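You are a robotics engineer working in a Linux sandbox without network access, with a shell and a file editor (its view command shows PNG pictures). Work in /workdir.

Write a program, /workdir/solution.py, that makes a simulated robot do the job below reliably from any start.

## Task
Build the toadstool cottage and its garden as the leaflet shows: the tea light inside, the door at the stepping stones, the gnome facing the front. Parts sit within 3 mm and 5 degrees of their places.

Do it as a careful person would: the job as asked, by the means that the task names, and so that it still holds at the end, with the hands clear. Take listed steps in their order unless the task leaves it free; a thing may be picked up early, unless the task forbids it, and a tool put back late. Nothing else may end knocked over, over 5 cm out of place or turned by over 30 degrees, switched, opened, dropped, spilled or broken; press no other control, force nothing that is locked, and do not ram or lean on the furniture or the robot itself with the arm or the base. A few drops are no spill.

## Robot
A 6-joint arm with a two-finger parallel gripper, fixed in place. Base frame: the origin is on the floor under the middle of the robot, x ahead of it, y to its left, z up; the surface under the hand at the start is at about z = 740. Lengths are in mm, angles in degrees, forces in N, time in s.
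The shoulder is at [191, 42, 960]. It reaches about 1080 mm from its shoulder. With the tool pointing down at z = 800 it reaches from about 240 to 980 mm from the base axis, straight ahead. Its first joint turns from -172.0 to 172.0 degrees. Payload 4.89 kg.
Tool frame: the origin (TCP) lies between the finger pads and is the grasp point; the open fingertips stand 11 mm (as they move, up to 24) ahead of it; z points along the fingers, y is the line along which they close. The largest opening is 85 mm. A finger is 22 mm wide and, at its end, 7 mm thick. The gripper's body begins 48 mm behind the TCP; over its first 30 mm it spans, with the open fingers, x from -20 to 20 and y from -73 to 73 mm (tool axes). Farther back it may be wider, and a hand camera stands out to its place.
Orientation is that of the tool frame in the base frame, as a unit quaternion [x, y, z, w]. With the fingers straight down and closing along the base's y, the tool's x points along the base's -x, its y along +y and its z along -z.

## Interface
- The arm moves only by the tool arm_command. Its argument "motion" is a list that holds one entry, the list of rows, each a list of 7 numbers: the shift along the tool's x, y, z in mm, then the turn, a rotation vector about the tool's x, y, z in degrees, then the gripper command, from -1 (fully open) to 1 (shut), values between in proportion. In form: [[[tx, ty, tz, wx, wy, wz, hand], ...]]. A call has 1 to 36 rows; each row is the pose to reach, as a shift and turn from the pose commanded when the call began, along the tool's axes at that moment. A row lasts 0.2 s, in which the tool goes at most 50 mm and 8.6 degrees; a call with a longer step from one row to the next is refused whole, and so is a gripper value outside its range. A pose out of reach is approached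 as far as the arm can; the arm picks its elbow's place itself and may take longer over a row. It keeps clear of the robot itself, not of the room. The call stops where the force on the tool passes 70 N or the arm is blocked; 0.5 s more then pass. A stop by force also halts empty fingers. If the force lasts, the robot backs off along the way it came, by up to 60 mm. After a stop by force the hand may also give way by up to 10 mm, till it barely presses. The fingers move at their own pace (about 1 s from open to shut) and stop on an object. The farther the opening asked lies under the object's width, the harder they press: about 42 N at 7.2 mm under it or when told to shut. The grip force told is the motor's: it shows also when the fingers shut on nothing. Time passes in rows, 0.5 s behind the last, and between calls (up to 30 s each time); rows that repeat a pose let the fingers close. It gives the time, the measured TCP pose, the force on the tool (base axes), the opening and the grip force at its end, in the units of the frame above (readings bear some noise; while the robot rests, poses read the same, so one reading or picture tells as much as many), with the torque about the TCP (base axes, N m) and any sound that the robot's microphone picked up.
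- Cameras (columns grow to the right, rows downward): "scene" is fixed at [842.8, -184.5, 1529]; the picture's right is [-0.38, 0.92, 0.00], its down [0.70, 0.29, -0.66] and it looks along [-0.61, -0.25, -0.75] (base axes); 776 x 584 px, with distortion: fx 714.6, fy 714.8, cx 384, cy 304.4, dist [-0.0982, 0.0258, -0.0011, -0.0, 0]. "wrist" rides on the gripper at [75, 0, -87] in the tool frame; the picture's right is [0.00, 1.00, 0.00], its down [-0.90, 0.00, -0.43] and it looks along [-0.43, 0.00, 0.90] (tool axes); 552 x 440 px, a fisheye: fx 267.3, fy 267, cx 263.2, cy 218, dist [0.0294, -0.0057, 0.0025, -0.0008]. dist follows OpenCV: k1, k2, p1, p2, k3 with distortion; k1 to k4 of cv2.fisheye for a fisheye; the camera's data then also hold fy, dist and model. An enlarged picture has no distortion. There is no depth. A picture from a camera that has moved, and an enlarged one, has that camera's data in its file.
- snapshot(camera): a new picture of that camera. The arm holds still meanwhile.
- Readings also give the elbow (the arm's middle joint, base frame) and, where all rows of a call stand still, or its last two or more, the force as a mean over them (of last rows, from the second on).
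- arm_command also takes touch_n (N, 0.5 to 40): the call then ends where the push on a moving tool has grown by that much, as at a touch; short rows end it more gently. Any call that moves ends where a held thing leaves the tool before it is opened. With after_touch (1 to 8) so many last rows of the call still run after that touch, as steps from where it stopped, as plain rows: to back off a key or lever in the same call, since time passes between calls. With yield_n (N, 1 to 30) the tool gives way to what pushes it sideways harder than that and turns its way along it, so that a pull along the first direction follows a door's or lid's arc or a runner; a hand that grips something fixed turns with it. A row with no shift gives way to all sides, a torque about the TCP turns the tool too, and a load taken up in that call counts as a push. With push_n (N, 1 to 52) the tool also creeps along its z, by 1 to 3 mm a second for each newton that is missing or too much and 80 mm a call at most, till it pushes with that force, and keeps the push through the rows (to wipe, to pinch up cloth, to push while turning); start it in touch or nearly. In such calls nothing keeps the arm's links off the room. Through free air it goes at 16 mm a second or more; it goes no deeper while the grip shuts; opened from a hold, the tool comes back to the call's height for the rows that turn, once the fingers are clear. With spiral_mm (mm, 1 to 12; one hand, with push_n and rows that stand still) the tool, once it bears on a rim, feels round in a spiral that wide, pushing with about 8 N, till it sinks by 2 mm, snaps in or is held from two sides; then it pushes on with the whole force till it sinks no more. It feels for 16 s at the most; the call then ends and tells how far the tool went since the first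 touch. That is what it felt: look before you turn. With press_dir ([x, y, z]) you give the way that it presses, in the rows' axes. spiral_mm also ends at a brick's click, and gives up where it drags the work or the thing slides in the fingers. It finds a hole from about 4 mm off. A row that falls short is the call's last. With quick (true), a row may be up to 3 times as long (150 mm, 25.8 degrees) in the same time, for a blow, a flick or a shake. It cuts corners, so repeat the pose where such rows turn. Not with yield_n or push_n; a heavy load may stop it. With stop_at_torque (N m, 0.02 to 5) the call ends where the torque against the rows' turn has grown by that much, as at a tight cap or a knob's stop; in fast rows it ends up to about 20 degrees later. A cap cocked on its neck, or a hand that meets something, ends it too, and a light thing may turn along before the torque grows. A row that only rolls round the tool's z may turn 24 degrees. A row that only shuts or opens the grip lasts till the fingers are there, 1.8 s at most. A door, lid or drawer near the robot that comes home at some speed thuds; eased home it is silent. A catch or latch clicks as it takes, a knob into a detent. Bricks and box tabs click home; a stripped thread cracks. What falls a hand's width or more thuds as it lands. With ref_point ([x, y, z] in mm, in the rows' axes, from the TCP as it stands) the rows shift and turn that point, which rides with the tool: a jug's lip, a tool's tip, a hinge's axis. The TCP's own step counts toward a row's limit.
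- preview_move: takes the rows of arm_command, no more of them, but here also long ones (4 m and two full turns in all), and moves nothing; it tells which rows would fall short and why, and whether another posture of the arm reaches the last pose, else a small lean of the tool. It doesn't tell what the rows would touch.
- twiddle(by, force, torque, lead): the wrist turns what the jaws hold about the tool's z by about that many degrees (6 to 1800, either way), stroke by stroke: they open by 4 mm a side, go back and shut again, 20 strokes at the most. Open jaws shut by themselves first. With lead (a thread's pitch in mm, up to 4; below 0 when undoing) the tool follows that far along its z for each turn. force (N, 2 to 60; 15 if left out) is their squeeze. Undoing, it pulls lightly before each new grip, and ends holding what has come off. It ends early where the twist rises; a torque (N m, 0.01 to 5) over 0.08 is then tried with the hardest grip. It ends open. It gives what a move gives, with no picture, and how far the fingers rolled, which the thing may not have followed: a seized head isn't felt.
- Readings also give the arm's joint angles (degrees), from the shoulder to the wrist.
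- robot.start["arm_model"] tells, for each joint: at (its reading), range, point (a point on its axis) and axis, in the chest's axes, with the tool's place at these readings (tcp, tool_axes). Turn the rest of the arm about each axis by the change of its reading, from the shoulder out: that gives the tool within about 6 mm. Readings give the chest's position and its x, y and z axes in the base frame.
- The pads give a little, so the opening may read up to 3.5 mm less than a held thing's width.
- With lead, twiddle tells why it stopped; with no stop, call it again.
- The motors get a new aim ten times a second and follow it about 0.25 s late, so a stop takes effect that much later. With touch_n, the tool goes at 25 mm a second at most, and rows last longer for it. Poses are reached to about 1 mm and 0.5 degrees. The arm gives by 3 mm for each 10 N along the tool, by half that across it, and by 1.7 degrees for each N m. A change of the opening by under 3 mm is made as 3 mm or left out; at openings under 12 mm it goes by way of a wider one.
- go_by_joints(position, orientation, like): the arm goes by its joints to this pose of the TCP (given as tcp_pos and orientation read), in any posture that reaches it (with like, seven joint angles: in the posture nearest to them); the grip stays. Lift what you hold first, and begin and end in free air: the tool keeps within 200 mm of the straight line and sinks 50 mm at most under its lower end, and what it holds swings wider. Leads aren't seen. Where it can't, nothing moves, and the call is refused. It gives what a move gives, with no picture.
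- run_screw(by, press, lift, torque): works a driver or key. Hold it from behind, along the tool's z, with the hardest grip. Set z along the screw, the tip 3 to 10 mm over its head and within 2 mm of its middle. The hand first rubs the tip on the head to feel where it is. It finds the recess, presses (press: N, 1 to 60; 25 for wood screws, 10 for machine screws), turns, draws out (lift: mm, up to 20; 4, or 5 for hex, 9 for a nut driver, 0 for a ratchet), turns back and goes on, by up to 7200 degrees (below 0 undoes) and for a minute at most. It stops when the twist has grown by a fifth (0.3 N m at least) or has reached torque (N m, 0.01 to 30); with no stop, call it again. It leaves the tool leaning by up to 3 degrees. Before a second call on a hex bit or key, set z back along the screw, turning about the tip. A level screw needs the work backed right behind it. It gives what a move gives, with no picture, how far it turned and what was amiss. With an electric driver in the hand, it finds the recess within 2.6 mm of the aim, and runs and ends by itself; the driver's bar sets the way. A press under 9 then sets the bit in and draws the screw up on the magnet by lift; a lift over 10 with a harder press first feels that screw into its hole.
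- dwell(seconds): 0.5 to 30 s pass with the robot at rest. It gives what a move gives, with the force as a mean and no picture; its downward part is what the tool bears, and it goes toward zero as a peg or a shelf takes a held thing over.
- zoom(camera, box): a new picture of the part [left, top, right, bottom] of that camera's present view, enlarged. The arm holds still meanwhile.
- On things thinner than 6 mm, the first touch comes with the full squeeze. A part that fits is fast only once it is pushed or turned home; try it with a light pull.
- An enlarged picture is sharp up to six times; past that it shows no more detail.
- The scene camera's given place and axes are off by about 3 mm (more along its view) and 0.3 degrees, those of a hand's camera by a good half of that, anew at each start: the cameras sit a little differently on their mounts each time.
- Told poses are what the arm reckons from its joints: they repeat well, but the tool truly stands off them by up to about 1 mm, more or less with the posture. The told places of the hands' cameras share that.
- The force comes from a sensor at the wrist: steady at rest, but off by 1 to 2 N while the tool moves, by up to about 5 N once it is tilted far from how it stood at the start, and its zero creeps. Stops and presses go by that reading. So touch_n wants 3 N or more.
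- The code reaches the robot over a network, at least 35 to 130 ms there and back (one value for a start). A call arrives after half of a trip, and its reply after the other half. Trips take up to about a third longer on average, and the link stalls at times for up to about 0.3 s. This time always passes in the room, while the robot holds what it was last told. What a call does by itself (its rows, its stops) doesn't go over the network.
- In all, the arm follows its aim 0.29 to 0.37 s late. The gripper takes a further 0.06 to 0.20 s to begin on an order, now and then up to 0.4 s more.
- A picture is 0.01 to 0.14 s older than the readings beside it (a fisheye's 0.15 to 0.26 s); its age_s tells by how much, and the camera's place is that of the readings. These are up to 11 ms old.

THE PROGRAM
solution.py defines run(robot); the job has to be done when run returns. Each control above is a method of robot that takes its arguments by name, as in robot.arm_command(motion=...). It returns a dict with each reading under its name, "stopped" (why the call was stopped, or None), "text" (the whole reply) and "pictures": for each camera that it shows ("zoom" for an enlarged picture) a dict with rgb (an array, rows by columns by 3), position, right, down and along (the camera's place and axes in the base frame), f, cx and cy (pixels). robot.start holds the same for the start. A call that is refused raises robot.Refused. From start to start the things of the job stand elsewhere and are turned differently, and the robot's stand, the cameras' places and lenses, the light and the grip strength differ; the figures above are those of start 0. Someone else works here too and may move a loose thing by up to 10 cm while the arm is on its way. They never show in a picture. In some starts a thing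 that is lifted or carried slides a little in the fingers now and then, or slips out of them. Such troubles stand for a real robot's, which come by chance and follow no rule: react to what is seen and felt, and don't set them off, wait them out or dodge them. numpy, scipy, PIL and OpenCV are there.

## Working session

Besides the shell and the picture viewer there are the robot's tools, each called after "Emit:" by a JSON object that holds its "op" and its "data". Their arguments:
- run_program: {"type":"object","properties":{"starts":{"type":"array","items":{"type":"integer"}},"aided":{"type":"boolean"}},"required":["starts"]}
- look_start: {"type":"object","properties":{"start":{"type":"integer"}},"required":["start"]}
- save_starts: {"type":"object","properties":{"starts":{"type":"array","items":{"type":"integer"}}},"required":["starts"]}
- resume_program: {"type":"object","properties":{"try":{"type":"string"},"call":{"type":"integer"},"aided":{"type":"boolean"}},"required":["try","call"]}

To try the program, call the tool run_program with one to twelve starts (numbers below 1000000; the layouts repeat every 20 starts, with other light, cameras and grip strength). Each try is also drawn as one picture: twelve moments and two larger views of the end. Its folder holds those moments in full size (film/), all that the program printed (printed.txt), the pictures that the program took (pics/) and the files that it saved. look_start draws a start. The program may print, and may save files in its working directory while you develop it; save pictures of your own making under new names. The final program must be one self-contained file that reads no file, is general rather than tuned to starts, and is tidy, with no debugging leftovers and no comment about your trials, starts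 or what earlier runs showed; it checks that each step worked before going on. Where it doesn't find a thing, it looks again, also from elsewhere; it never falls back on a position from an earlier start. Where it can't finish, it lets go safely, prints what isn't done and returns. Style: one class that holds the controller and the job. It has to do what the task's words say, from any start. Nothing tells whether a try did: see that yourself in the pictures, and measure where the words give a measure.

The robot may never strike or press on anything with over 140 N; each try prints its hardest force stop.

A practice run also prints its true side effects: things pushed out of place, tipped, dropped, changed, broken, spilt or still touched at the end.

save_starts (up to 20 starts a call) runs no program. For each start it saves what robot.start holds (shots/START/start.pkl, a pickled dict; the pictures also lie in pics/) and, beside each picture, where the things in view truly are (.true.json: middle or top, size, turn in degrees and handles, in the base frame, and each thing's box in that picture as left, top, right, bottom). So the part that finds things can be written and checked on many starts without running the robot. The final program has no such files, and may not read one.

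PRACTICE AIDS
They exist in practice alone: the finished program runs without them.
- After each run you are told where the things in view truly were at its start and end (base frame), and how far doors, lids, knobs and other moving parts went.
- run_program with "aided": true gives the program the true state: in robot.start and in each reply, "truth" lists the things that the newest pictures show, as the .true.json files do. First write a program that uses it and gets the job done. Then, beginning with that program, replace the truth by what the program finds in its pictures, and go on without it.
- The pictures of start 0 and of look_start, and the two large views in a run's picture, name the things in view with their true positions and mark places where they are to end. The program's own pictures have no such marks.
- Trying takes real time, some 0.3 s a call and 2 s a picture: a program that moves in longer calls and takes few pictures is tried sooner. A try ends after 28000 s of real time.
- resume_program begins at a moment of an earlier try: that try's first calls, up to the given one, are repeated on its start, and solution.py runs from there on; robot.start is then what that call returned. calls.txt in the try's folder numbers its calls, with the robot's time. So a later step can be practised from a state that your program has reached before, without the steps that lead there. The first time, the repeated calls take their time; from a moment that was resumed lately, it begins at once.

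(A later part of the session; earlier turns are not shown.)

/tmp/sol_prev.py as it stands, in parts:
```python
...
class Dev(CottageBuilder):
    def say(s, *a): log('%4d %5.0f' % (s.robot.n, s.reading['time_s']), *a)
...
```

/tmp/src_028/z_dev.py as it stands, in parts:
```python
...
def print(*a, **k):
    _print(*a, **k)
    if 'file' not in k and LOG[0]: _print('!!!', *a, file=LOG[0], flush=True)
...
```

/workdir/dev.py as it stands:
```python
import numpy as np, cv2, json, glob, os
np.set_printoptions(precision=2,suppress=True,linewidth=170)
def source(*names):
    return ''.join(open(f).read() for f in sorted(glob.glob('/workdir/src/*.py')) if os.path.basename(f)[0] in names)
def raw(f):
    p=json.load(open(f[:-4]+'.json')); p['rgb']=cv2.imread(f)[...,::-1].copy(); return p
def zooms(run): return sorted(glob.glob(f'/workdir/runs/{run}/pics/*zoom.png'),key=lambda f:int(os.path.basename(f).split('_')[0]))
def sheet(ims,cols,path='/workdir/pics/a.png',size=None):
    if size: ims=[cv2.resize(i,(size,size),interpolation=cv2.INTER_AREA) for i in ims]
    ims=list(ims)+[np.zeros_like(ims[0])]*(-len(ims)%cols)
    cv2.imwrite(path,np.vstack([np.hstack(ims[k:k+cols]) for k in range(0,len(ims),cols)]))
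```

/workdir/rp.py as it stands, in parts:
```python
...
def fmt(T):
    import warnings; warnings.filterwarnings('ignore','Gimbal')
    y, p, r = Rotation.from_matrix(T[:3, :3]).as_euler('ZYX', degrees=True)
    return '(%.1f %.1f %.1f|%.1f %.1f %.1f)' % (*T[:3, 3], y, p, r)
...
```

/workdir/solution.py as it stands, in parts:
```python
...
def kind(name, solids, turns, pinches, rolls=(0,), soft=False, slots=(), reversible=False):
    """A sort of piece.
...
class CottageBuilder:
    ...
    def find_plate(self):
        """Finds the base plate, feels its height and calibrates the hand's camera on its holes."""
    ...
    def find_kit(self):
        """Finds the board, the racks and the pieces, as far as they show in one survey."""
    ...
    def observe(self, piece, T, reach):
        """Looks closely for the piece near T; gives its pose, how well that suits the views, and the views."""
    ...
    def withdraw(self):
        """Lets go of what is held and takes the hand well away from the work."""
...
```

View /tmp/s1.png

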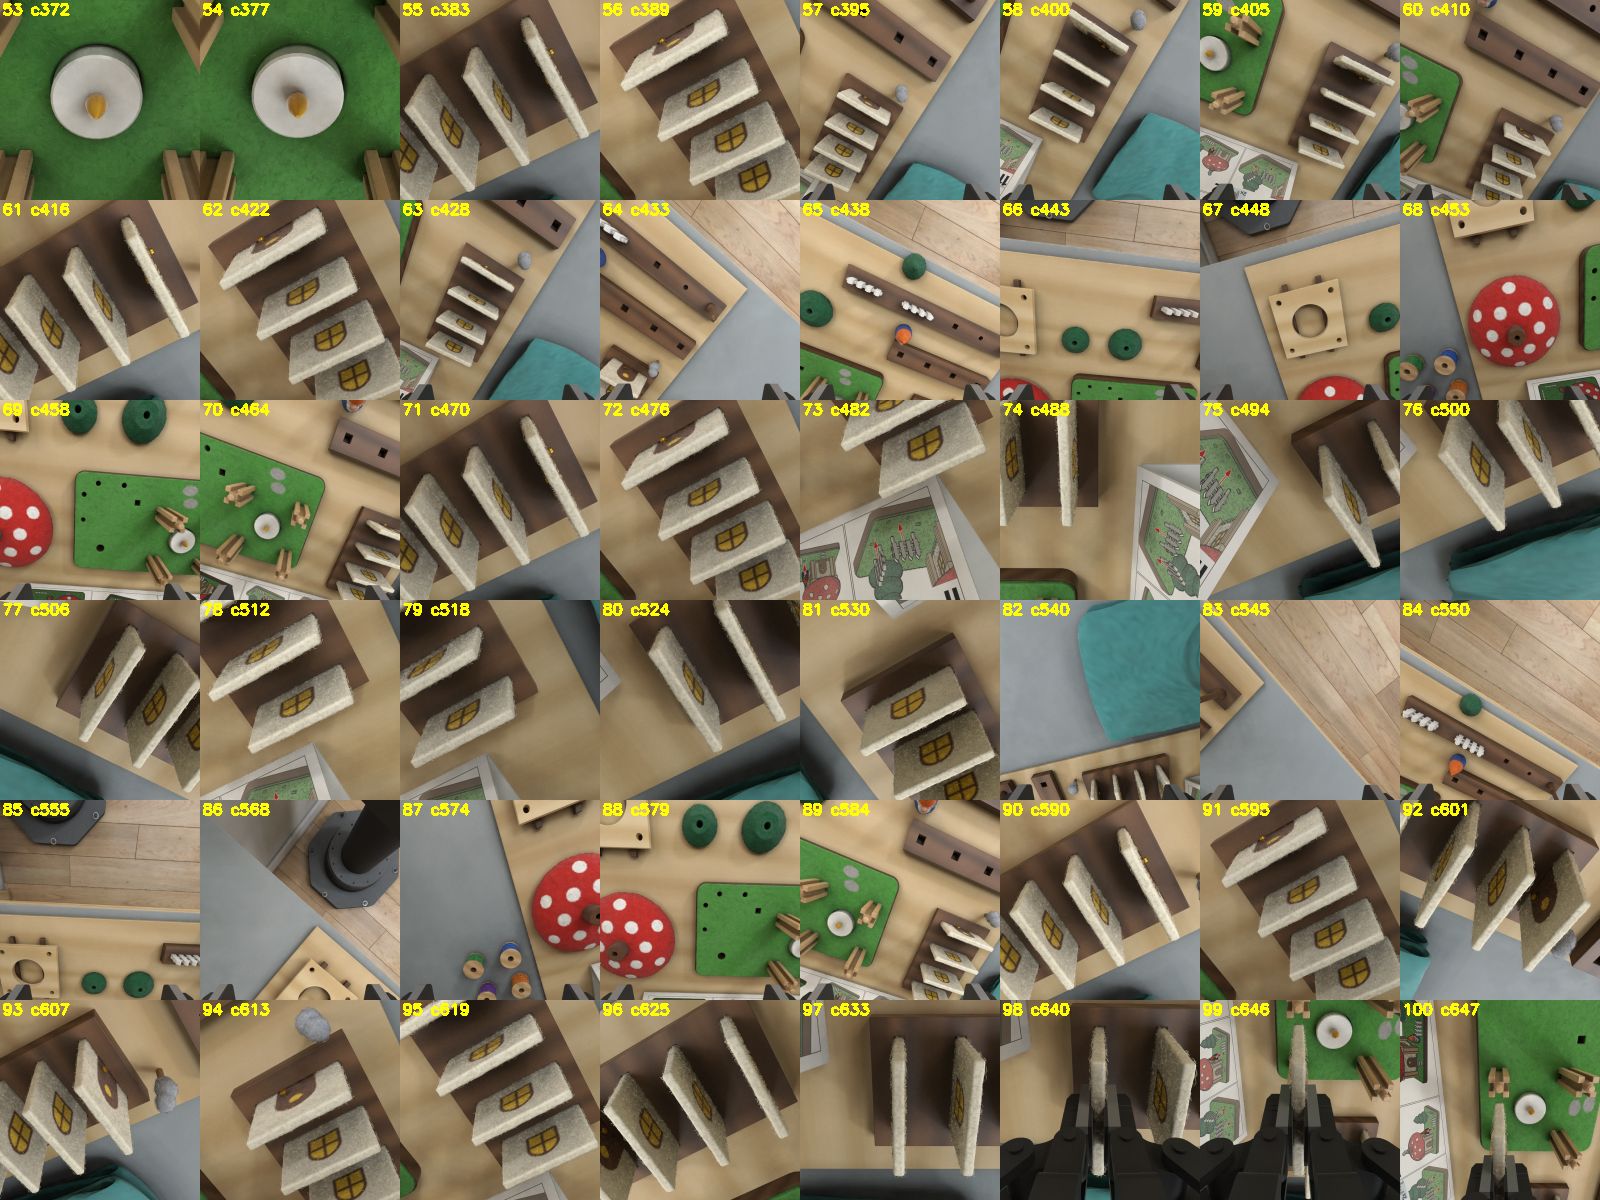

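View /tmp/s2.png

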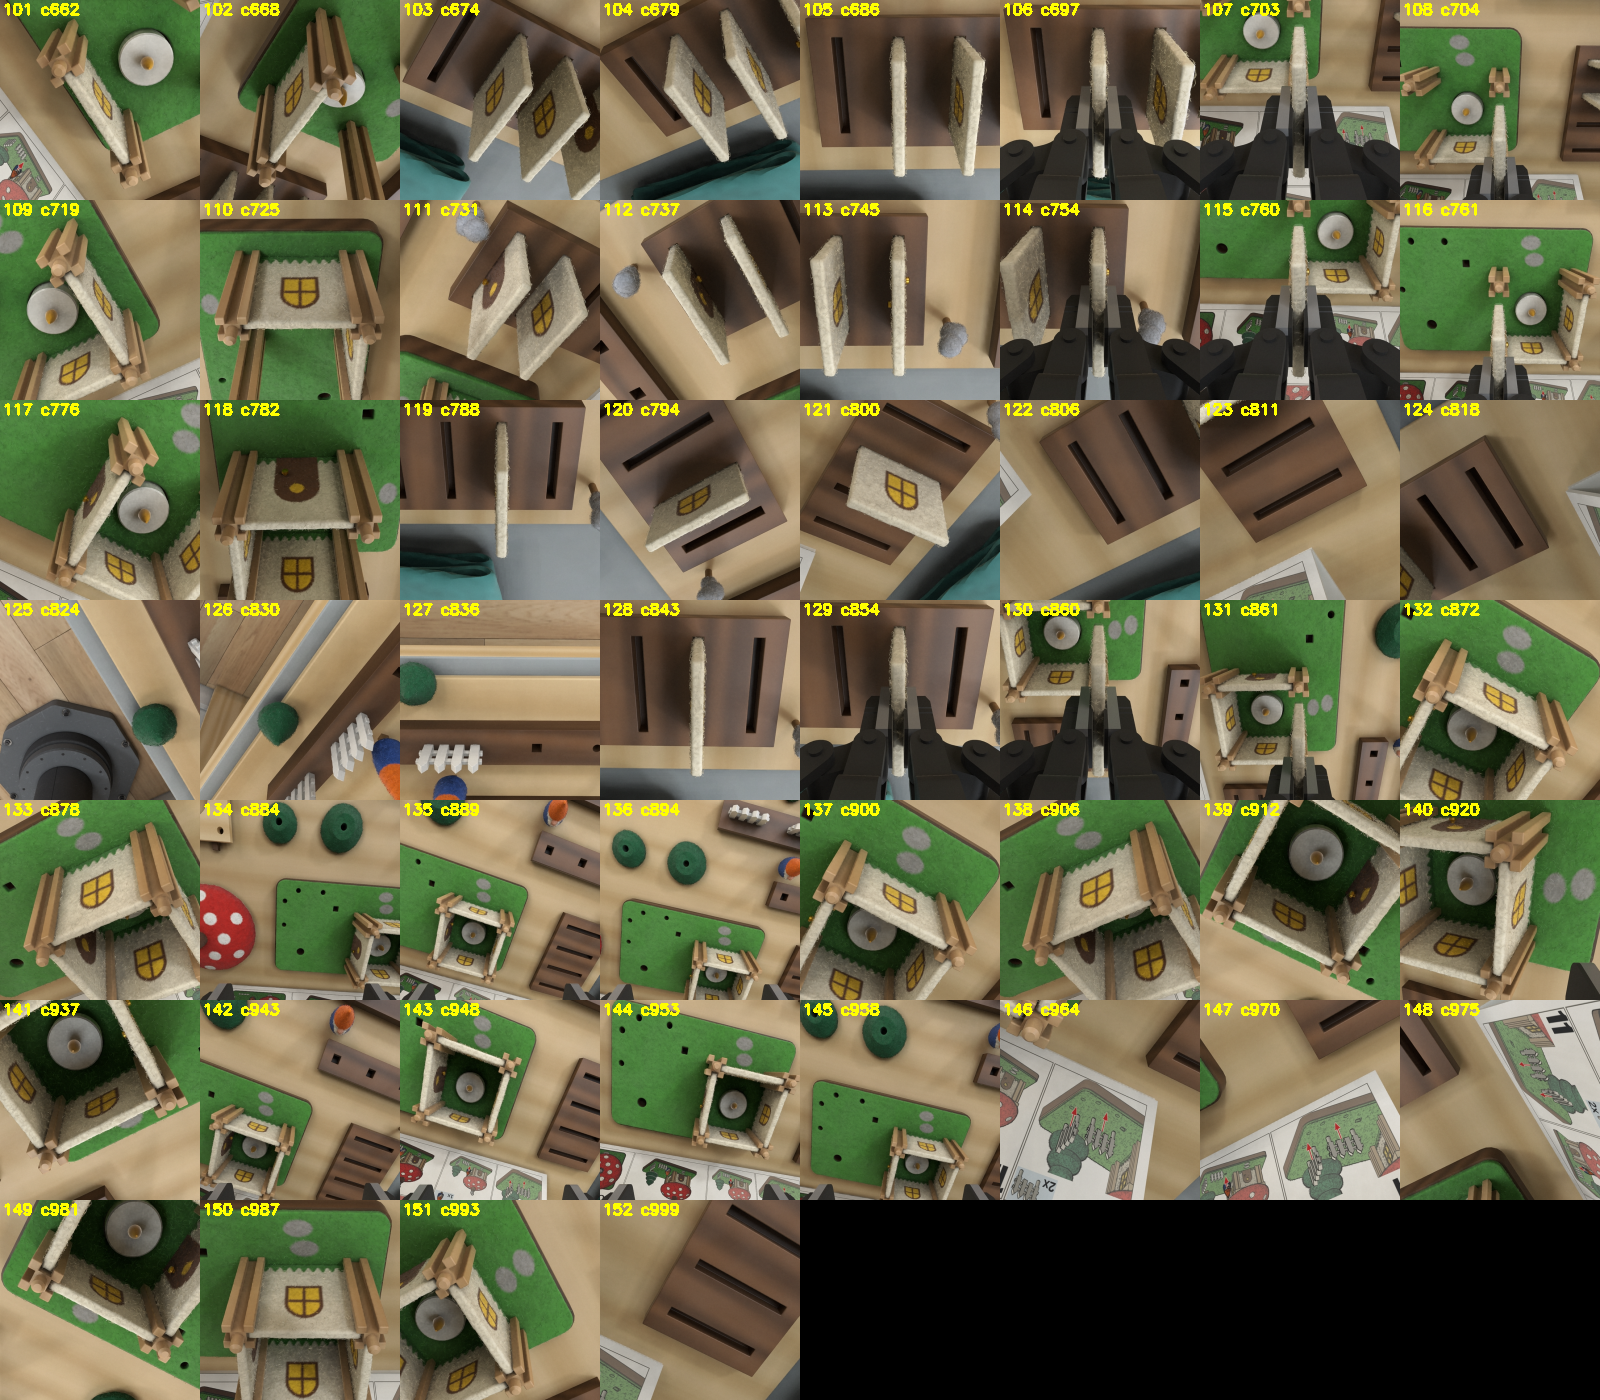

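```bash
cd /workdir; cat > x_walls.py <<'E'

def _run(s):
    s.find_plate(); s.find_kit()
    for name, T in s.slots: s.say('slot', name, fmt(T))
    for p in s.pieces: s.say('piece', p.kind.name, fmt(p.at))
    for p in s.pieces:
        if 'wall' in p.kind.name and p.at is not None:
            sight = s.observe(p, p.at, 8)
            s.say('SEEN', p.kind.name, fmt(sight.at), sight.merit)
    s.withdraw()
Dev.run = _run
E
cat src/*.py x_walls.py > solution.py; sed -n 483,842p /tmp/final_028.py; cat rp.py
```

```text
# Log of red / green, of blue / green and of the brightness against the lawn's, then how much each varies.
COLOURS = {
    "lawn": (-0.52, -0.65, 0.0, 0.09, 0.12, 0.6), "fir": (-0.55, -0.28, -0.4, 0.2, 0.1, 0.7),
    "red": (1.08, -0.05, -0.2, 0.3, 0.12, 0.7), "white": (0.005, 0.0, 0.8, 0.045, 0.06, 0.5),
    "cream": (0.04, -0.085, 0.55, 0.045, 0.06, 0.7), "grey": (-0.02, 0.05, 0.3, 0.05, 0.07, 0.6),
    "board": (0.13, -0.225, 0.6, 0.06, 0.09, 0.6), "wood": (0.23, -0.305, 0.1, 0.07, 0.1, 0.8),
    "bark": (0.28, -0.2, -0.3, 0.12, 0.15, 0.6), "rack": (0.245, -0.19, -0.3, 0.09, 0.13, 0.5),
    "blue": (-0.19, 0.43, -0.1, 0.18, 0.2, 0.7), "orange": (0.68, -0.65, 0.1, 0.17, 0.22, 0.7),
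    "pink": (0.26, -0.1, 0.5, 0.1, 0.1, 0.7), "yellow": (0.22, -0.71, 0.15, 0.1, 0.28, 0.7),
    "dark": (0.0, -0.2, -1.0, 0.7, 0.4, 1.0), "wool": (-0.02, 0.05, 0.3, 0.05, 0.07, 0.6)}


def camera_pose(picture):
    T = np.eye(4)
    T[:3, :3] = np.array([picture["right"], picture["down"], picture["along"]]).T
    T[:3, :3] = Rotation.from_matrix(T[:3, :3]).as_matrix()
    T[:3, 3] = picture["position"]
    return T


def through_lens(lens, local):
    """Pixels of points given in the camera's frame."""
    xy = local[..., :2] / np.maximum(local[..., 2:], 1e-3)
    if lens.get("model") == "fisheye":
        r = np.linalg.norm(xy, axis=-1, keepdims=True) + 1e-9
        theta = np.arctan(r)
        xy = xy / r * theta * np.polyval([*lens["dist"][3::-1], 1], theta ** 2)
    elif lens.get("model") == "radial":
        k1, k2, _, _, k3 = lens["dist"]
        xy = xy * np.polyval([k3, k2, k1, 1], np.minimum(np.square(xy).sum(-1, keepdims=True), 1))
    return xy * [lens["f"], lens.get("fy", lens["f"])] + [lens["cx"], lens["cy"]]


def make_view(picture, camera, cast=(0, 0, 4.4)):
    """A picture made ready for measuring: brightness and two colour differences, evenly scaled."""
    rgb = picture["rgb"].astype(np.float32)
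    red, green, blue = cv2.split(cv2.GaussianBlur(rgb, (0, 0), 1.0))
    bright = (red + green + blue) / 3
    level = cv2.GaussianBlur(bright, (0, 0), 12) + 0.5 * bright.mean() + 5
    channels = cv2.merge([0.7 * bright, red - green, (red + green) / 2 - blue])
    red, green, blue = np.log(red + 4), np.log(green + 4), np.log(blue + 4)
    tint = cv2.merge([red - green, blue - green, (red + green + blue) / 3]) - np.float32(cast)
    return Record(lens={k: v for k, v in picture.items() if k != "rgb"}, camera=camera, rgb=rgb,
                  channels=channels, level=level, tint=tint, maps={}, others=[], hand=None)


def project(view, points):
    return through_lens(view.lens, apply(inverse(view.camera), points))


def in_picture(view, pixels, margin=3):
    height, width = view.level.shape
    return np.all((pixels > margin) & (pixels < np.array([width - 1, height - 1]) - margin), axis=-1)


def sample(image, pixels):
    """The image's values at the pixels (rows x columns x 2)."""
    pixels = np.clip(pixels, -9, 9999).astype(np.float32)
    return cv2.remap(image, pixels[..., 0], pixels[..., 1], cv2.INTER_LINEAR, borderMode=cv2.BORDER_REPLICATE)


def roughness(view):
    """A map that is low on smooth surfaces and 1 on wool."""
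    bright = view.channels[..., 0]
    detail = np.abs(bright - cv2.GaussianBlur(bright, (0, 0), 2)) / view.level
    return np.float32(np.interp(cv2.medianBlur(np.uint8(np.minimum(12000 * detail, 255)), 11), (22, 45), (0.1, 1)))


def likeness(view, colour):
    """A map of how much each pixel is of that colour (0 to 1)."""
    if colour not in view.maps:
        middle, spread = np.float32(COLOURS[colour]).reshape(2, 3)
        view.maps[colour] = np.exp(-0.5 * np.square((view.tint - middle) / spread).sum(-1))
        if colour == "wool":
            view.maps[colour] *= roughness(view)
    return view.maps[colour]


def edge_field(view, blur):
    """A map of edge strength (0 to 1) times the cosine and the sine of twice the edge normal's angle."""
    blur = 2 ** (round(2 * np.log2(max(blur, 1))) / 2)
    if blur not in view.maps:
        gx = cv2.Sobel(view.channels, cv2.CV_32F, 1, 0, scale=1 / 8) / view.level[..., None]
        gy = cv2.Sobel(view.channels, cv2.CV_32F, 0, 1, scale=1 / 8) / view.level[..., None]
        xx, yy, xy = (cv2.GaussianBlur((a * b).sum(-1), (0, 0), blur) for a, b in ((gx, gx), (gy, gy), (gx, gy)))
        view.maps[blur] = cv2.merge([xx - yy, 2 * xy]) / (xx + yy + FAINT_EDGE ** 2)[..., None]
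    return view.maps[blur]


def blank_out(view, clouds):
    """Makes the view show no edges where these clouds of points are."""
    for cloud in clouds:
        pixels = project(view, cloud)
        if in_picture(view, pixels).any():
            outline = cv2.convexHull(np.int32(np.clip(pixels, -999, 1999)))
            cv2.fillConvexPoly(view.level, outline, 1e5)
            cv2.polylines(view.level, [outline], True, 1e5, 7)
    view.maps.clear()


def doubled(normals):
    return np.stack([normals[..., 0] ** 2 - normals[..., 1] ** 2, 2 * normals[..., 0] * normals[..., 1]], -1)


def trace(view, shape, T, most=500):
    """The body's edges in a view: points (body frame), pixels, normals and pixels per mm."""
    E = visible_edges(shape, T, view.camera[:3, 3], view.others)
    pixels = project(view, apply(T, E[:, :3]))
    along = project(view, apply(T, E[:, :3] + 0.1 * E[:, 3:])) - pixels
    scale = view.lens["f"] / np.maximum(apply(inverse(view.camera) @ T, E[:, :3])[:, 2], 1)
    keep = np.flatnonzero(in_picture(view, pixels) & (np.linalg.norm(along, axis=1) > 0.03 * scale))
    keep = keep[::1 + len(keep) // most]
    return Record(points=E[keep, :3], pixels=pixels[keep], scale=scale[keep],
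                  normals=unit(along[keep]) @ [[0, 1], [-1, 0]])


def edge_offsets(view, edges, reach):
    """For each traced point: how far (mm) along its normal the picture has an edge, and how clear it is."""
    scale = np.median(edges.scale)
    pace = max(1.0, scale / 5)
    half = int(np.ceil(max(2.5, reach * scale / pace))) + 1
    steps = np.arange(-half, half + 1) * pace
    lines = edges.pixels[:, None] + steps[:, None] * edges.normals[:, None]
    side = (edges.normals @ [[0, 1], [-1, 0]])[:, None] * max(1.0, 0.3 * scale)
    profile = sum(sample(view.channels, lines + k * side) for k in range(-2, 3)) / 5
    slope = np.linalg.norm(profile[:, 2:] - profile[:, :-2], axis=-1) / 2
    slope /= sample(view.level, edges.pixels[:, None])
    middle = slope[:, 1:-1]
    peaks = (middle >= slope[:, :-2]) & (middle > slope[:, 2:])
    clear = middle ** 2 / (middle ** 2 + FAINT_EDGE ** 2)
    best = np.argmax(peaks * clear * np.sqrt(middle) * np.exp(-1.5 * (steps[2:-2] / steps[-2]) ** 2), axis=1)
    rows = np.arange(len(best))
    a, b, c = (slope[rows, best + k] for k in range(3))
    between = np.clip((a - c) / (2 * (a - 2 * b + c) - 1e-9), -0.5, 0.5)
    return (steps[2:-2][best] + pace * between) / edges.scale, (peaks * clear)[rows, best]


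def fit_edges(views, shape, place, spread, reaches):
    """Least squares on edge offsets.  place(v) gives the body's pose in each view's camera frame."""
    spread = np.asarray(spread, float)
    free = np.flatnonzero(spread > 0)
    v = np.zeros(len(spread))
    for reach in reaches:
        local = place(v)
        probes = [place(v + 0.01 * np.eye(len(v))[k]) for k in free]
        rows, offsets, weights = [], [], []
        for i, view in enumerate(views):
            edges = trace(view, shape, view.camera @ local[i])
            if len(edges.points) < 8:
                continue
            offset, clear = edge_offsets(view, edges, reach)
            moves = [through_lens(view.lens, apply(p[i], edges.points)) - edges.pixels for p in probes]
            rows.append(np.einsum("knd,nd->nk", moves, edges.normals) / (0.01 * edges.scale[:, None]))
            offsets.append(offset)
            weights.append(clear / (0.3 ** 2 + (1.0 / edges.scale) ** 2) * min(1.0, 100 / len(offset)))
        if not rows:
            break
        J, offset, weight = np.vstack(rows), np.concatenate(offsets), np.concatenate(weights)
        step = np.zeros(len(free))
        for width in reach * np.array([1.0, 0.6, 0.4, 0.3]):
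            w = weight / (1 + ((offset - J @ step) / max(width, 0.2)) ** 2) ** 2
            normal = J.T @ (J * w[:, None]) + np.diag(spread[free] ** -2)
            step = np.linalg.solve(normal, J.T @ (w * offset) - v[free] / spread[free] ** 2)
        v[free] += step
    return v


def refine(views, shape, T, spread, axes=None, reaches=(2.0, 1.2, 0.7, 0.5)):
    """The pose near T that suits the views best.  spread: how far it may be off along and about the axes."""
    axes = pose(*apply(T, shape.middle)) if axes is None else axes
    cameras = [inverse(view.camera) for view in views]
    tail = inverse(axes) @ T

    def place(v):
        moved = axes @ nudge(v) @ tail
        return [c @ moved for c in cameras]

    return axes @ nudge(fit_edges(views, shape, place, spread, reaches)) @ tail


def template(shape, T, eye, others=(), most=60):
    """What the eye sees of the placed body: edge points, their directions, skin points and their colours."""
    E = visible_edges(shape, T, eye)
    E = E[thinned(E, most)]
    skin, colours = visible_skin(shape, T, eye, most=3 * most)
    keep = thinned(skin, most)
    points, skin, colours = apply(T, E[:, :3]), apply(T, skin[keep]), colours[keep]
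    edges_seen, skin_seen = ~hidden(points, eye, others, 0.4), ~hidden(skin, eye, others, 0.02)
    return Record(points=points[edges_seen], directions=E[edges_seen, 3:] @ T[:3, :3].T, all_points=len(points),
                  skin=skin[skin_seen], colours=colours[skin_seen], all_skin=len(skin))


def slide(view, model, shifts, slack):
    """How well a template suits a view at each shift: sums for edges and colours, and the points counted."""
    sums = np.zeros((4, len(shifts)))
    if len(model.points) < 4 or len(model.skin) < 4:
        return sums
    back = inverse(view.camera)
    moves = (shifts @ back[:3, :3].T).astype(np.float32)
    middle = apply(back, model.skin.mean(0)) + moves
    size = np.linalg.norm(model.points - model.skin.mean(0), axis=1).max()
    margin = 1.3 * size * view.lens["f"] / np.maximum(middle[:, 2:], 20)
    seen = np.flatnonzero(in_picture(view, through_lens(view.lens, middle), -margin) & (middle[:, 2] > 20))
    if not len(seen):
        return sums
    moves, points = moves[seen, None], apply(back, model.points)
    pixels = through_lens(view.lens, points.astype(np.float32) + moves)
    ends = through_lens(view.lens, (points + model.directions @ back[:3, :3].T).astype(np.float32) + moves)
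    field = sample(edge_field(view, slack * view.lens["f"] / np.median(middle[seen, 2])), pixels)
    inside = in_picture(view, pixels) / model.all_points
    sums[:2, seen] = -(np.sum(field * doubled(unit(ends - pixels)), -1) * inside).sum(1), inside.sum(1)
    for colour in set(model.colours):
        pixels = through_lens(view.lens, apply(back, model.skin[model.colours == colour]).astype(np.float32) + moves)
        inside = in_picture(view, pixels) / model.all_skin
        sums[2:, seen] += (sample(likeness(view, colour), pixels) * inside).sum(1), inside.sum(1)
    return sums


def merit(sums, stress=1):
    """One figure (0 to 1) from the sums that slide gives; the stress makes the colours count more."""
    return np.sqrt(np.maximum(sums[0], 0) / np.maximum(sums[1], 0.5) * (sums[2] / np.maximum(sums[3], 0.5)) ** stress)


def grid(reach, step):
    marks = np.arange(-round(reach / step), round(reach / step) + 1) * step
    return np.array([(x, y, 0) for x in marks for y in marks], float)


def best_near(views, shape, poses, shifts, slack, most=60, stress=1):
    """The best of these poses and shifts, and its merit."""
    best = (0.0, poses[0])
    for T in poses:
        merits = merit(sum(slide(view, template(shape, T, view.camera[:3, 3], view.others, most), shifts, slack)
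                           for view in views), stress)
        if merits.max() > best[0]:
            best = (merits.max(), shifted(T, shifts[merits.argmax()]))
    return best


def rating(views, shape, T):
    return best_near(views, shape, [T], np.zeros((1, 3)), 0.35, 200)[0]


def showing(views, shape, T):
    """The views that the body's place falls into."""
    corners = apply(T, shape.cloud[thinned(shape.cloud, 40)])
    return [view for view in views if in_picture(view, project(view, corners)).mean() > 0.3]


def staleness(earlier, shape, T):
    """How much of a find's merit the earlier views show as well, from before the body came to be there."""
    views = showing(earlier, shape, T)
    return max(0.0, rating(views, shape, T) - 0.3) if views else 0.0


def chart(views, points, margin, earlier=()):
    """A top view of the ground round the points; its layers, one for each height and cue, are made on demand.

    Edges that the earlier views show as well do not count in it.
    """
    low, high = np.min(points, 0)[:2] - margin, np.max(points, 0)[:2] + margin
    ground = np.stack(np.meshgrid(*(np.arange(a, b, CELL) for a, b in zip(low, high))), -1)
    return Record(views=views, ground=ground, wanted=np.ones(ground.shape[:2]), pixels={}, layers={},
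                  earlier=chart(earlier, points, margin) if earlier else None)


def layer(area, cue, height):
    """A colour's likeness or the edge field at that height, as the mean over the chart's views."""
    height = 6 * round(height / 6)
    if height not in area.pixels:
        points = np.dstack([area.ground, np.full(area.ground.shape[:2], height)])
        area.pixels[height] = [project(view, points).astype(np.float32) for view in area.views]
    if (cue, height) not in area.layers:
        total, count = 0, 0
        for view, pixels in zip(area.views, area.pixels[height]):
            inside = in_picture(view, pixels)
            if not inside.any():
                continue
            if cue == "edges":
                ahead = np.gradient(pixels, axis=1)
                blur = 0.7 * np.median(np.linalg.norm(ahead[inside], axis=-1))
                field = sample(edge_field(view, blur), pixels)
                values = -field.view(np.complex64)[..., 0] * np.conj(unit(ahead).view(np.complex64)[..., 0]) ** 2
            else:
                values = sample(likeness(view, cue), pixels)
            total, count = total + values * inside, count + inside.astype(np.float32)
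        area.layers[cue, height] = total / np.maximum(count, 1) + np.zeros(area.ground.shape[:2], np.float32)
        if cue == "edges" and area.earlier:
            area.layers[cue, height] = area.layers[cue, height] - layer(area.earlier, cue, height)
    return area.layers[cue, height]


def sweep(area, shape, rests, yaws):
    """Yields likely poses, the likeliest first: each resting pose is tried at every yaw all over the chart."""
    size = np.array(area.ground.shape[:2])

    def summed(terms):
        total = np.zeros(size, np.float32)
        for values, point, factor in terms:
            by = np.clip((point[1::-1] / CELL).round().astype(int), -size, size)
            source, target = (tuple(slice(max(0, d), n + min(0, d)) for d, n in zip(way, size)) for way in (by, -by))
            total[target] += np.real(values[source] * factor)
        return np.maximum(total, 0) / max(len(terms), 1)

    poses, best, which = [], np.zeros(size), np.zeros(size, int)
    for rest in rests:
        model = template(shape, rest, rest[:3, 3] + (0, 0, 1e5), most=50)
        flat = np.abs(model.directions[:, 2]) < 0.9
        model.points, model.directions = model.points[flat], model.directions[flat]
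        for yaw in yaws:
            turn = pose(yaw=yaw)
            ways = np.exp(2j * np.angle(apply(turn, model.directions) @ [1, 1j, 0])).astype(np.complex64)
            edges = summed([(layer(area, "edges", p[2]), p, way) for p, way in zip(apply(turn, model.points), ways)])
            colours = summed([(layer(area, c, p[2]), p, 1) for p, c in zip(apply(turn, model.skin), model.colours)])
            contrast = np.maximum(colours - cv2.blur(colours, (15, 15)), 0)
            merits = np.sqrt((edges + 0.4 * contrast) * colours) * area.wanted
            which[merits > best] = len(poses)
            best = np.maximum(best, merits)
            poses.append(turn @ rest)
    while best.max() > 0.12:
        cell = np.unravel_index(best.argmax(), best.shape)
        yield shifted(poses[which[cell]], (*area.ground[cell], 0))
        best[np.linalg.norm(area.ground - area.ground[cell], axis=-1) < min(0.5 * shape.radius, 25)] = 0


def imprint(views, shape, start):
    """Closely spaced points of a held body's skin that show in all the views (body frame)."""
    eye = apply(inverse(views[0].hand @ start), views[0].camera[:3, 3])
    S = shape.skin[np.sum(shape.skin[:, 3:] * unit(eye - shape.skin[:, :3]), 1) > 0.2]
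    S = S[thinned(S, 1500)]
    S = S[~hidden(S[:, :3], eye, [(shape, np.eye(4))], 0.05)]
    S = np.repeat(S, 1 + 3000 // len(S), 0)
    points = S[:, :3] + np.cross(S[:, 3:], np.random.default_rng(0).uniform(-1, 1, (len(S), 3)))
    for view in views:
        spots = apply(view.hand @ start, points)
        points = points[in_picture(view, project(view, spots)) & ~hidden(spots, view.camera[:3, 3], view.others, 0.5)]
    return points


def grain(view, points, poses):
    """The view's fine pattern at the points, for each of the poses, as unit vectors."""
    field = sample(edge_field(view, 1.4), project(view, np.array([apply(T, points) for T in poses])))
    return unit((field - field.mean(1, keepdims=True)).reshape(len(poses), -1))


def slip(before, after, shape, start):
    """Where a held body sits in the hand in a later view, having slid up or down; None if that doesn't show."""
    points = imprint([before, after], shape, start)
    if len(points) < 300:
        return None
    upward = after.hand[2, :3] * (1, 0, 1)
    options = [shifted(start, height * upward) for height in np.arange(-34, 12, 0.2)]
    scores = grain(after, points, [after.hand @ T for T in options]) @ grain(before, points, [before.hand @ start])[0]
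    return options[scores.argmax()] if scores.max() > 0.3 else None


# ------------------------------------------------------------------------------------------- the hand
# The hand's frame is the tool's, turned so that z points from the fingertips to the wrist.  The fingers
# close along y and the camera sits on the -x side.
from dev import *
exec(source('a','b','c','d'))
import sys,re
def replies(run): return [json.loads(l) for l in open(f'/workdir/runs/{run}/replies.txt')]
def events(run): return [json.loads(l) for l in open(f'/workdir/runs/{run}/events.txt')]
K=make_kinds(); A=np.array
def fmt(T):
    import warnings; warnings.filterwarnings('ignore','Gimbal')
    y, p, r = Rotation.from_matrix(T[:3, :3]).as_euler('ZYX', degrees=True)
    return '(%.1f %.1f %.1f|%.1f %.1f %.1f)' % (*T[:3, 3], y, p, r)
def vec(T): return np.r_[T[:3,3],Rotation.from_matrix(T[:3,:3]).as_rotvec(degrees=True)]
_Z={}
def getview(run,e,index,width):
    if run not in _Z: _Z[run]=zooms(run)
    p=raw(_Z[run][index]); told=shifted(camera_pose(p),-A(e['told_offset']))
    v=make_view(p,told@A(e['mount_error']),e['cast']); v.hand=told@inverse(A(e['mount'])); v.index=index; v.width=width
    v.fingers=body([solid(box(*b),'dark',12) for b in hand_boxes(width)[1:]]); v.others=[(v.fingers,v.hand)]
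    return v
def overlay(view,items,size=400,gamma=.75):
    zoom=size/view.rgb.shape[0]
    im=(255*(view.rgb/255)**gamma).astype(np.uint8)[...,::-1].copy()
    im=cv2.resize(im,(size,size),interpolation=cv2.INTER_AREA)
    for (sh,T),c in zip(items,((255,0,255),(255,255,0),(0,255,255))):
        for p in trace(view,sh,T,3000).pixels: cv2.circle(im,(int(round(((p[0]+.5)*zoom-.5)*8)),int(round(((p[1]+.5)*zoom-.5)*8))),4,c,-1,cv2.LINE_AA,3)
    cv2.putText(im,str(getattr(view,'index','')),(3,14),0,.5,(255,255,255),1)
    return im
```

Emit:
{"op": "run_program", "data": {"starts": [2004]}}

```text
start 2004: the program ran to its end; ended at 133 s after 138 calls; force stops 0; side effects: none; picture: runs/031_start2004/film.png
truly, at the start (base frame, mm): grooved corner post middle [589.0, -524.0, 794.0], turned -180.0 degrees; grooved corner post middle [539.0, -524.0, 794.0], turned -180.0 degrees; grooved corner post middle [489.0, -524.0, 794.0], turned -180.0 degrees; grooved corner post middle [439.0, -525.0, 794.0], turned -180.0 degrees; battery tea light middle [364.0, -517.0, 764.0], turned -180.0 degrees; cream window wall middle [545.0, -650.0, 782.0], turned -180.0 degrees; cream window wall middle [545.0, -688.0, 782.0], turned -180.0 degrees; cream window wall middle [545.0, -726.0, 782.0], turned -180.0 degrees; brown door wall middle [545.0, -612.0, 782.0], turned -180.0 degrees; square ceiling frame middle [94.0, -491.0, 761.0], turned -180.0 degrees; red toadstool roof middle [102.0, -666.0, 784.0], turned -180.0 degrees; grey smoke puff middle [576.0, -577.0, 767.0], turned 137.0 degrees; fir trunk middle [589.0, -446.0, 791.0], turned -180.0 degrees; large fir tier middle [289.0, -513.0, 758.0], turned -180.0 degrees; middle fir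 tier middle [207.0, -513.0, 757.0], turned -180.0 degrees; top fir tier middle [404.0, -398.0, 761.0], turned -136.0 degrees
truly, at the end (base frame, mm): grooved corner post middle [589.0, -524.0, 794.0], turned -180.0 degrees; grooved corner post middle [539.0, -524.0, 794.0], turned -180.0 degrees; grooved corner post middle [489.0, -524.0, 794.0], turned -180.0 degrees; grooved corner post middle [439.0, -525.0, 794.0], turned -180.0 degrees; battery tea light middle [364.0, -517.0, 764.0], turned -180.0 degrees; cream window wall middle [545.0, -650.0, 782.0], turned -180.0 degrees; cream window wall middle [545.0, -688.0, 782.0], turned -180.0 degrees; cream window wall middle [545.0, -726.0, 782.0], turned -180.0 degrees; brown door wall middle [545.0, -612.0, 782.0], turned -180.0 degrees; square ceiling frame middle [94.0, -491.0, 761.0], turned -180.0 degrees; red toadstool roof middle [102.0, -666.0, 784.0], turned -180.0 degrees; grey smoke puff middle [576.0, -577.0, 767.0], turned 137.0 degrees; fir trunk middle [589.0, -446.0, 791.0], turned -180.0 degrees; large fir tier middle [289.0, -513.0, 758.0], turned -180.0 degrees; middle fir tier middle [207.0, -513.0, 757.0], turned -180.0 degrees; top fir tier middle [404.0, -398.0, 761.0], turned -136.0 degrees
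```

```bash
cd /workdir; cut -c1-220 runs/031_start2004/log.txt
```

```text
   6     7   cand 131 0.6s 0.77(372.7 -664.7 765.7|-0.1 0.0 0.0)
   6     7   square (-46.1 68.9 0.0|0.1 0.0 0.0)
  10    16    stop 3 to z 777.8 at [292.6, -663.9, 789.3] [0.5, 0.2, 0.7] 0.0 
  47    43 plate (372.5 -665.3 765.2|0.1 0.0 0.0) mount (1.3 1.6 -1.6|-0.1 -0.0 0.0) [-75.07   0.11  86.95] [ 1.93 -0.8  -0.48] [ 0.01 -0.06  4.44]
  88    70   square (-52.4 -15.4 0.0|0.1 0.0 0.0)
  88    70   cand 150 4.3s 0.65(464.3 -447.1 746.2|0.4 0.0 0.0) 0.43(481.3 -447.0 746.2|-0.0 0.0 0.0)
  88    70   cand 105 1.9s 0.69(515.0 -525.2 746.2|-179.7 0.0 0.0)
  88    70   cand 93 2.3s 0.76(545.2 -670.0 746.2|0.1 0.0 0.0)
  88    70   cand 71 1.5s 0.86(94.5 -491.4 746.2|0.2 0.0 0.0)
  88    70   cand roof 2.0s 0.82(101.8 -666.4 746.0|-179.8 0.0 0.0)
  88    70   cand tea light 0.3s 0.81(364.7 -517.7 746.1|0.0 0.0 0.0)
  88    70   cand large fir tier 0.3s 0.85(289.7 -513.9 746.5|0.0 0.0 0.0)
  88    70   cand middle fir tier 0.1s 0.85(207.7 -514.3 746.3|0.0 0.0 0.0)
  88    70   cand top fir tier 0.1s 0.77(404.1 -399.0 750.2|0.0 0.0 0.0)
  88    70   cand gnome 0.9s 0.74(429.0 -489.0 741.5|-170.3 0.0 0.0)
  88    70   cand smoke puff 0.8s 0.73(576.0 -578.0 746.8|-44.3 0.0 0.0)
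  88    70   stock []
  88    70 unseen []
  88    70 slot fence (353.3 -447.8 749.2|0.4 0.0 0.0)
  88    70 slot fence (431.3 -447.3 749.2|0.4 0.0 0.0)
  88    70 slot fir trunk (589.3 -446.3 749.2|0.4 0.0 0.0)
  88    70 slot gnome (497.6 -446.9 749.2|0.4 0.0 0.0)
  88    70 slot smoke puff (544.3 -446.6 749.2|0.4 0.0 0.0)
  88    70 slot post (590.0 -524.8 749.2|-179.7 0.0 0.0)
  88    70 slot post (540.0 -525.1 749.2|-179.7 0.0 0.0)
  88    70 slot post (490.0 -525.3 749.2|-179.7 0.0 0.0)
  88    70 slot post (440.0 -525.5 749.2|-179.7 0.0 0.0)
  88    70 slot door wall (545.1 -613.0 749.2|0.1 0.0 0.0)
  88    70 slot window wall (545.1 -651.0 749.2|0.1 0.0 0.0)
  88    70 slot window wall (545.2 -689.0 749.2|0.1 0.0 0.0)
  88    70 slot window wall (545.3 -727.0 749.2|0.1 0.0 0.0)
  88    70 slot ceiling frame (94.5 -491.4 755.2|0.2 0.0 0.0)
  88    70 piece post (590.0 -524.8 749.2|-179.7 0.0 0.0)
  88    70 piece post (540.0 -525.1 749.2|-179.7 0.0 0.0)
  88    70 piece post (490.0 -525.3 749.2|-179.7 0.0 0.0)
  88    70 piece post (440.0 -525.5 749.2|-179.7 0.0 0.0)
  88    70 piece tea light (364.7 -517.7 746.1|0.0 0.0 0.0)
  88    70 piece window wall (545.1 -651.0 749.2|0.1 0.0 0.0)
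  88    70 piece window wall (545.2 -689.0 749.2|0.1 0.0 0.0)
  88    70 piece window wall (545.3 -727.0 749.2|0.1 0.0 0.0)
  88    70 piece door wall (545.1 -613.0 749.2|0.1 0.0 0.0)
  88    70 piece ceiling frame (94.5 -491.4 755.2|0.2 0.0 0.0)
  88    70 piece roof (101.8 -666.4 746.0|-179.8 0.0 0.0)
  88    70 piece smoke puff (576.0 -578.0 746.8|-44.3 0.0 0.0)
  88    70 piece fir trunk (589.3 -446.3 749.2|0.4 0.0 0.0)
  88    70 piece large fir tier (289.7 -513.9 746.5|0.0 0.0 0.0)
  88    70 piece middle fir tier (207.7 -514.3 746.3|0.0 0.0 0.0)
  88    70 piece top fir tier (404.1 -399.0 750.2|0.0 0.0 0.0)
  88    70 piece fence (353.3 -447.8 749.2|0.4 0.0 0.0)
  88    70 piece fence (431.3 -447.3 749.2|0.4 0.0 0.0)
  88    70 piece gnome (429.0 -489.0 741.5|-170.3 0.0 0.0)
  94    94   fit window wall [15] (544.9 -650.9 749.2|-0.8 0.0 0.0) 0.79 moved [-0.23  0.07  0.  ] 
 100   100   fit window wall [15, 16] (544.9 -650.6 749.2|0.4 0.0 0.0) 0.74 moved [0.02 0.34 0.  ] 
 100   100 SEEN window wall (544.9 -650.6 749.2|0.4 0.0 0.0) 0.7368088053747719
 106   104   fit window wall [17] (545.9 -688.8 749.2|0.7 0.0 0.0) 0.78 moved [0.62 0.19 0.  ] 
 112   109   fit window wall [17, 18] (545.4 -688.8 749.2|0.4 0.0 0.0) 0.75 moved [-0.41 -0.03  0.  ] 
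 112   109 SEEN window wall (545.4 -688.8 749.2|0.4 0.0 0.0) 0.7544200367010081
 118   113   fit window wall [19] (545.1 -726.9 749.2|-0.8 0.0 0.0) 0.80 moved [-0.19  0.09  0.  ] 
 124   118   fit window wall [19, 20] (545.3 -726.6 749.2|0.7 0.0 0.0) 0.72 moved [0.16 0.27 0.  ] 
 124   118 SEEN window wall (545.3 -726.6 749.2|0.7 0.0 0.0) 0.7219562021183437
 130   122   fit door wall [21] (545.9 -612.3 749.2|0.6 0.0 0.0) 0.74 moved [0.85 0.72 0.  ] 
 135   127   fit door wall [21, 22] (545.8 -612.2 749.2|-0.6 0.0 0.0) 0.71 moved [-0.15  0.04  0.  ] 
 135   127 SEEN door wall (545.8 -612.2 749.2|-0.6 0.0 0.0) 0.7134565502176168
```

```bash
cd /workdir; cat dev.py; python - <<'E'
from dev import *
import cv2, json
a=zooms('030_start2004'); b=zooms('031_start2004')
for k in range(17):
    A=cv2.imread(a[k]) if a[k].endswith('png') else None
    pa,pb=raw(a[k]),raw(b[k])
    print(k,a[k][-14:],pa['rgb'].shape,pb['rgb'].shape,np.round(pa['position'],1),np.round(pb['position'],1), np.abs(pa['rgb'].astype(int)-pb['rgb']).mean() if pa['rgb'].shape==pb['rgb'].shape else None)
E
```

```text
import numpy as np, cv2, json, glob, os
np.set_printoptions(precision=2,suppress=True,linewidth=170)
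def source(*names):
    return ''.join(open(f).read() for f in sorted(glob.glob('/workdir/src/*.py')) if os.path.basename(f)[0] in names)
def raw(f):
    p=json.load(open(f[:-4]+'.json')); p['rgb']=cv2.imread(f)[...,::-1].copy(); return p
def zooms(run): return sorted(glob.glob(f'/workdir/runs/{run}/pics/*zoom.png'),key=lambda f:int(os.path.basename(f).split('_')[0]))
def sheet(ims,cols,path='/workdir/pics/a.png',size=None):
    if size: ims=[cv2.resize(i,(size,size),interpolation=cv2.INTER_AREA) for i in ims]
    ims=list(ims)+[np.zeros_like(ims[0])]*(-len(ims)%cols)
    cv2.imwrite(path,np.vstack([np.hstack(ims[k:k+cols]) for k in range(0,len(ims),cols)]))
0 s/007_zoom.png (552, 552, 3) (552, 552, 3) [ 314.5 -586.5 1049.9] [ 314.5 -585.9 1049.8] 3.0771262164811315
1 s/020_zoom.png (552, 552, 3) (552, 552, 3) [ 312.6 -648.2  961.1] [ 312.7 -647.1  960.8] 5.040222642302037
2 s/027_zoom.png (552, 552, 3) (552, 552, 3) [ 349.9 -659.   964.4] [ 350.1 -658.   964. ] 4.678491257088847
3 s/034_zoom.png (552, 552, 3) (552, 552, 3) [ 364.4 -610.   961.5] [ 364.9 -608.   961.2] 3.6315779685640273
4 s/040_zoom.png (552, 552, 3) (552, 552, 3) [ 260.2 -559.8  943.9] [ 259.7 -558.2  943. ] 4.73734618952601
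5 s/047_zoom.png (552, 552, 3) (552, 552, 3) [ 333.  -661.7  961.2] [ 332.1 -661.3  960.8] 2.444668705804103
6 s/054_zoom.png (552, 552, 3) (552, 552, 3) [ 296.2 -648.2  963.6] [ 295.3 -645.6  963.8] 4.0275294493453755
7 s/061_zoom.png (552, 552, 3) (552, 552, 3) [ 555.  -604.4 1038.7] [ 554.9 -604.8 1037.6] 2.9270439508506616
8 s/066_zoom.png (552, 552, 3) (552, 552, 3) [ 547.7 -417.5 1038.1] [ 547.9 -417.1 1037.8] 4.453985944829518
9 s/072_zoom.png (552, 552, 3) (552, 552, 3) [ 390.9 -411.9 1039.8] [ 389.6 -411.6 1038.7] 4.878008384092977
10 s/077_zoom.png (552, 552, 3) (552, 552, 3) [ 236.9 -406.7 1038.3] [ 237.4 -406.6 1037.7] 2.968240215640972
11 s/083_zoom.png (552, 552, 3) (552, 552, 3) [  98.4 -417.9 1038.6] [  97.9 -418.6 1037.9] 2.6967111251137714
12 s/088_zoom.png (552, 552, 3) (552, 552, 3) [  94.7 -588.1 1038.7] [  94.7 -587.4 1037.5] 4.33400721137016
13 s/094_zoom.png (552, 552, 3) (552, 552, 3) [ 239.8 -575.5 1038.6] [ 239.9 -576.3 1037.8] 3.8112430424280612
14 s/099_zoom.png (552, 552, 3) (552, 552, 3) [ 395.5 -578.5 1038.4] [ 395.3 -579.  1038.1] 5.2497472957361895
15 s/106_zoom.png (552, 552, 3) (552, 552, 3) [ 398.5 -451.3  987.7] [ 503.6 -575.7  977.7] 50.495370370370374
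16 s/113_zoom.png (552, 552, 3) (552, 552, 3) [ 511.2 -403.9  953.3] [ 617.4 -528.7  943.6] 45.02217233774417
```

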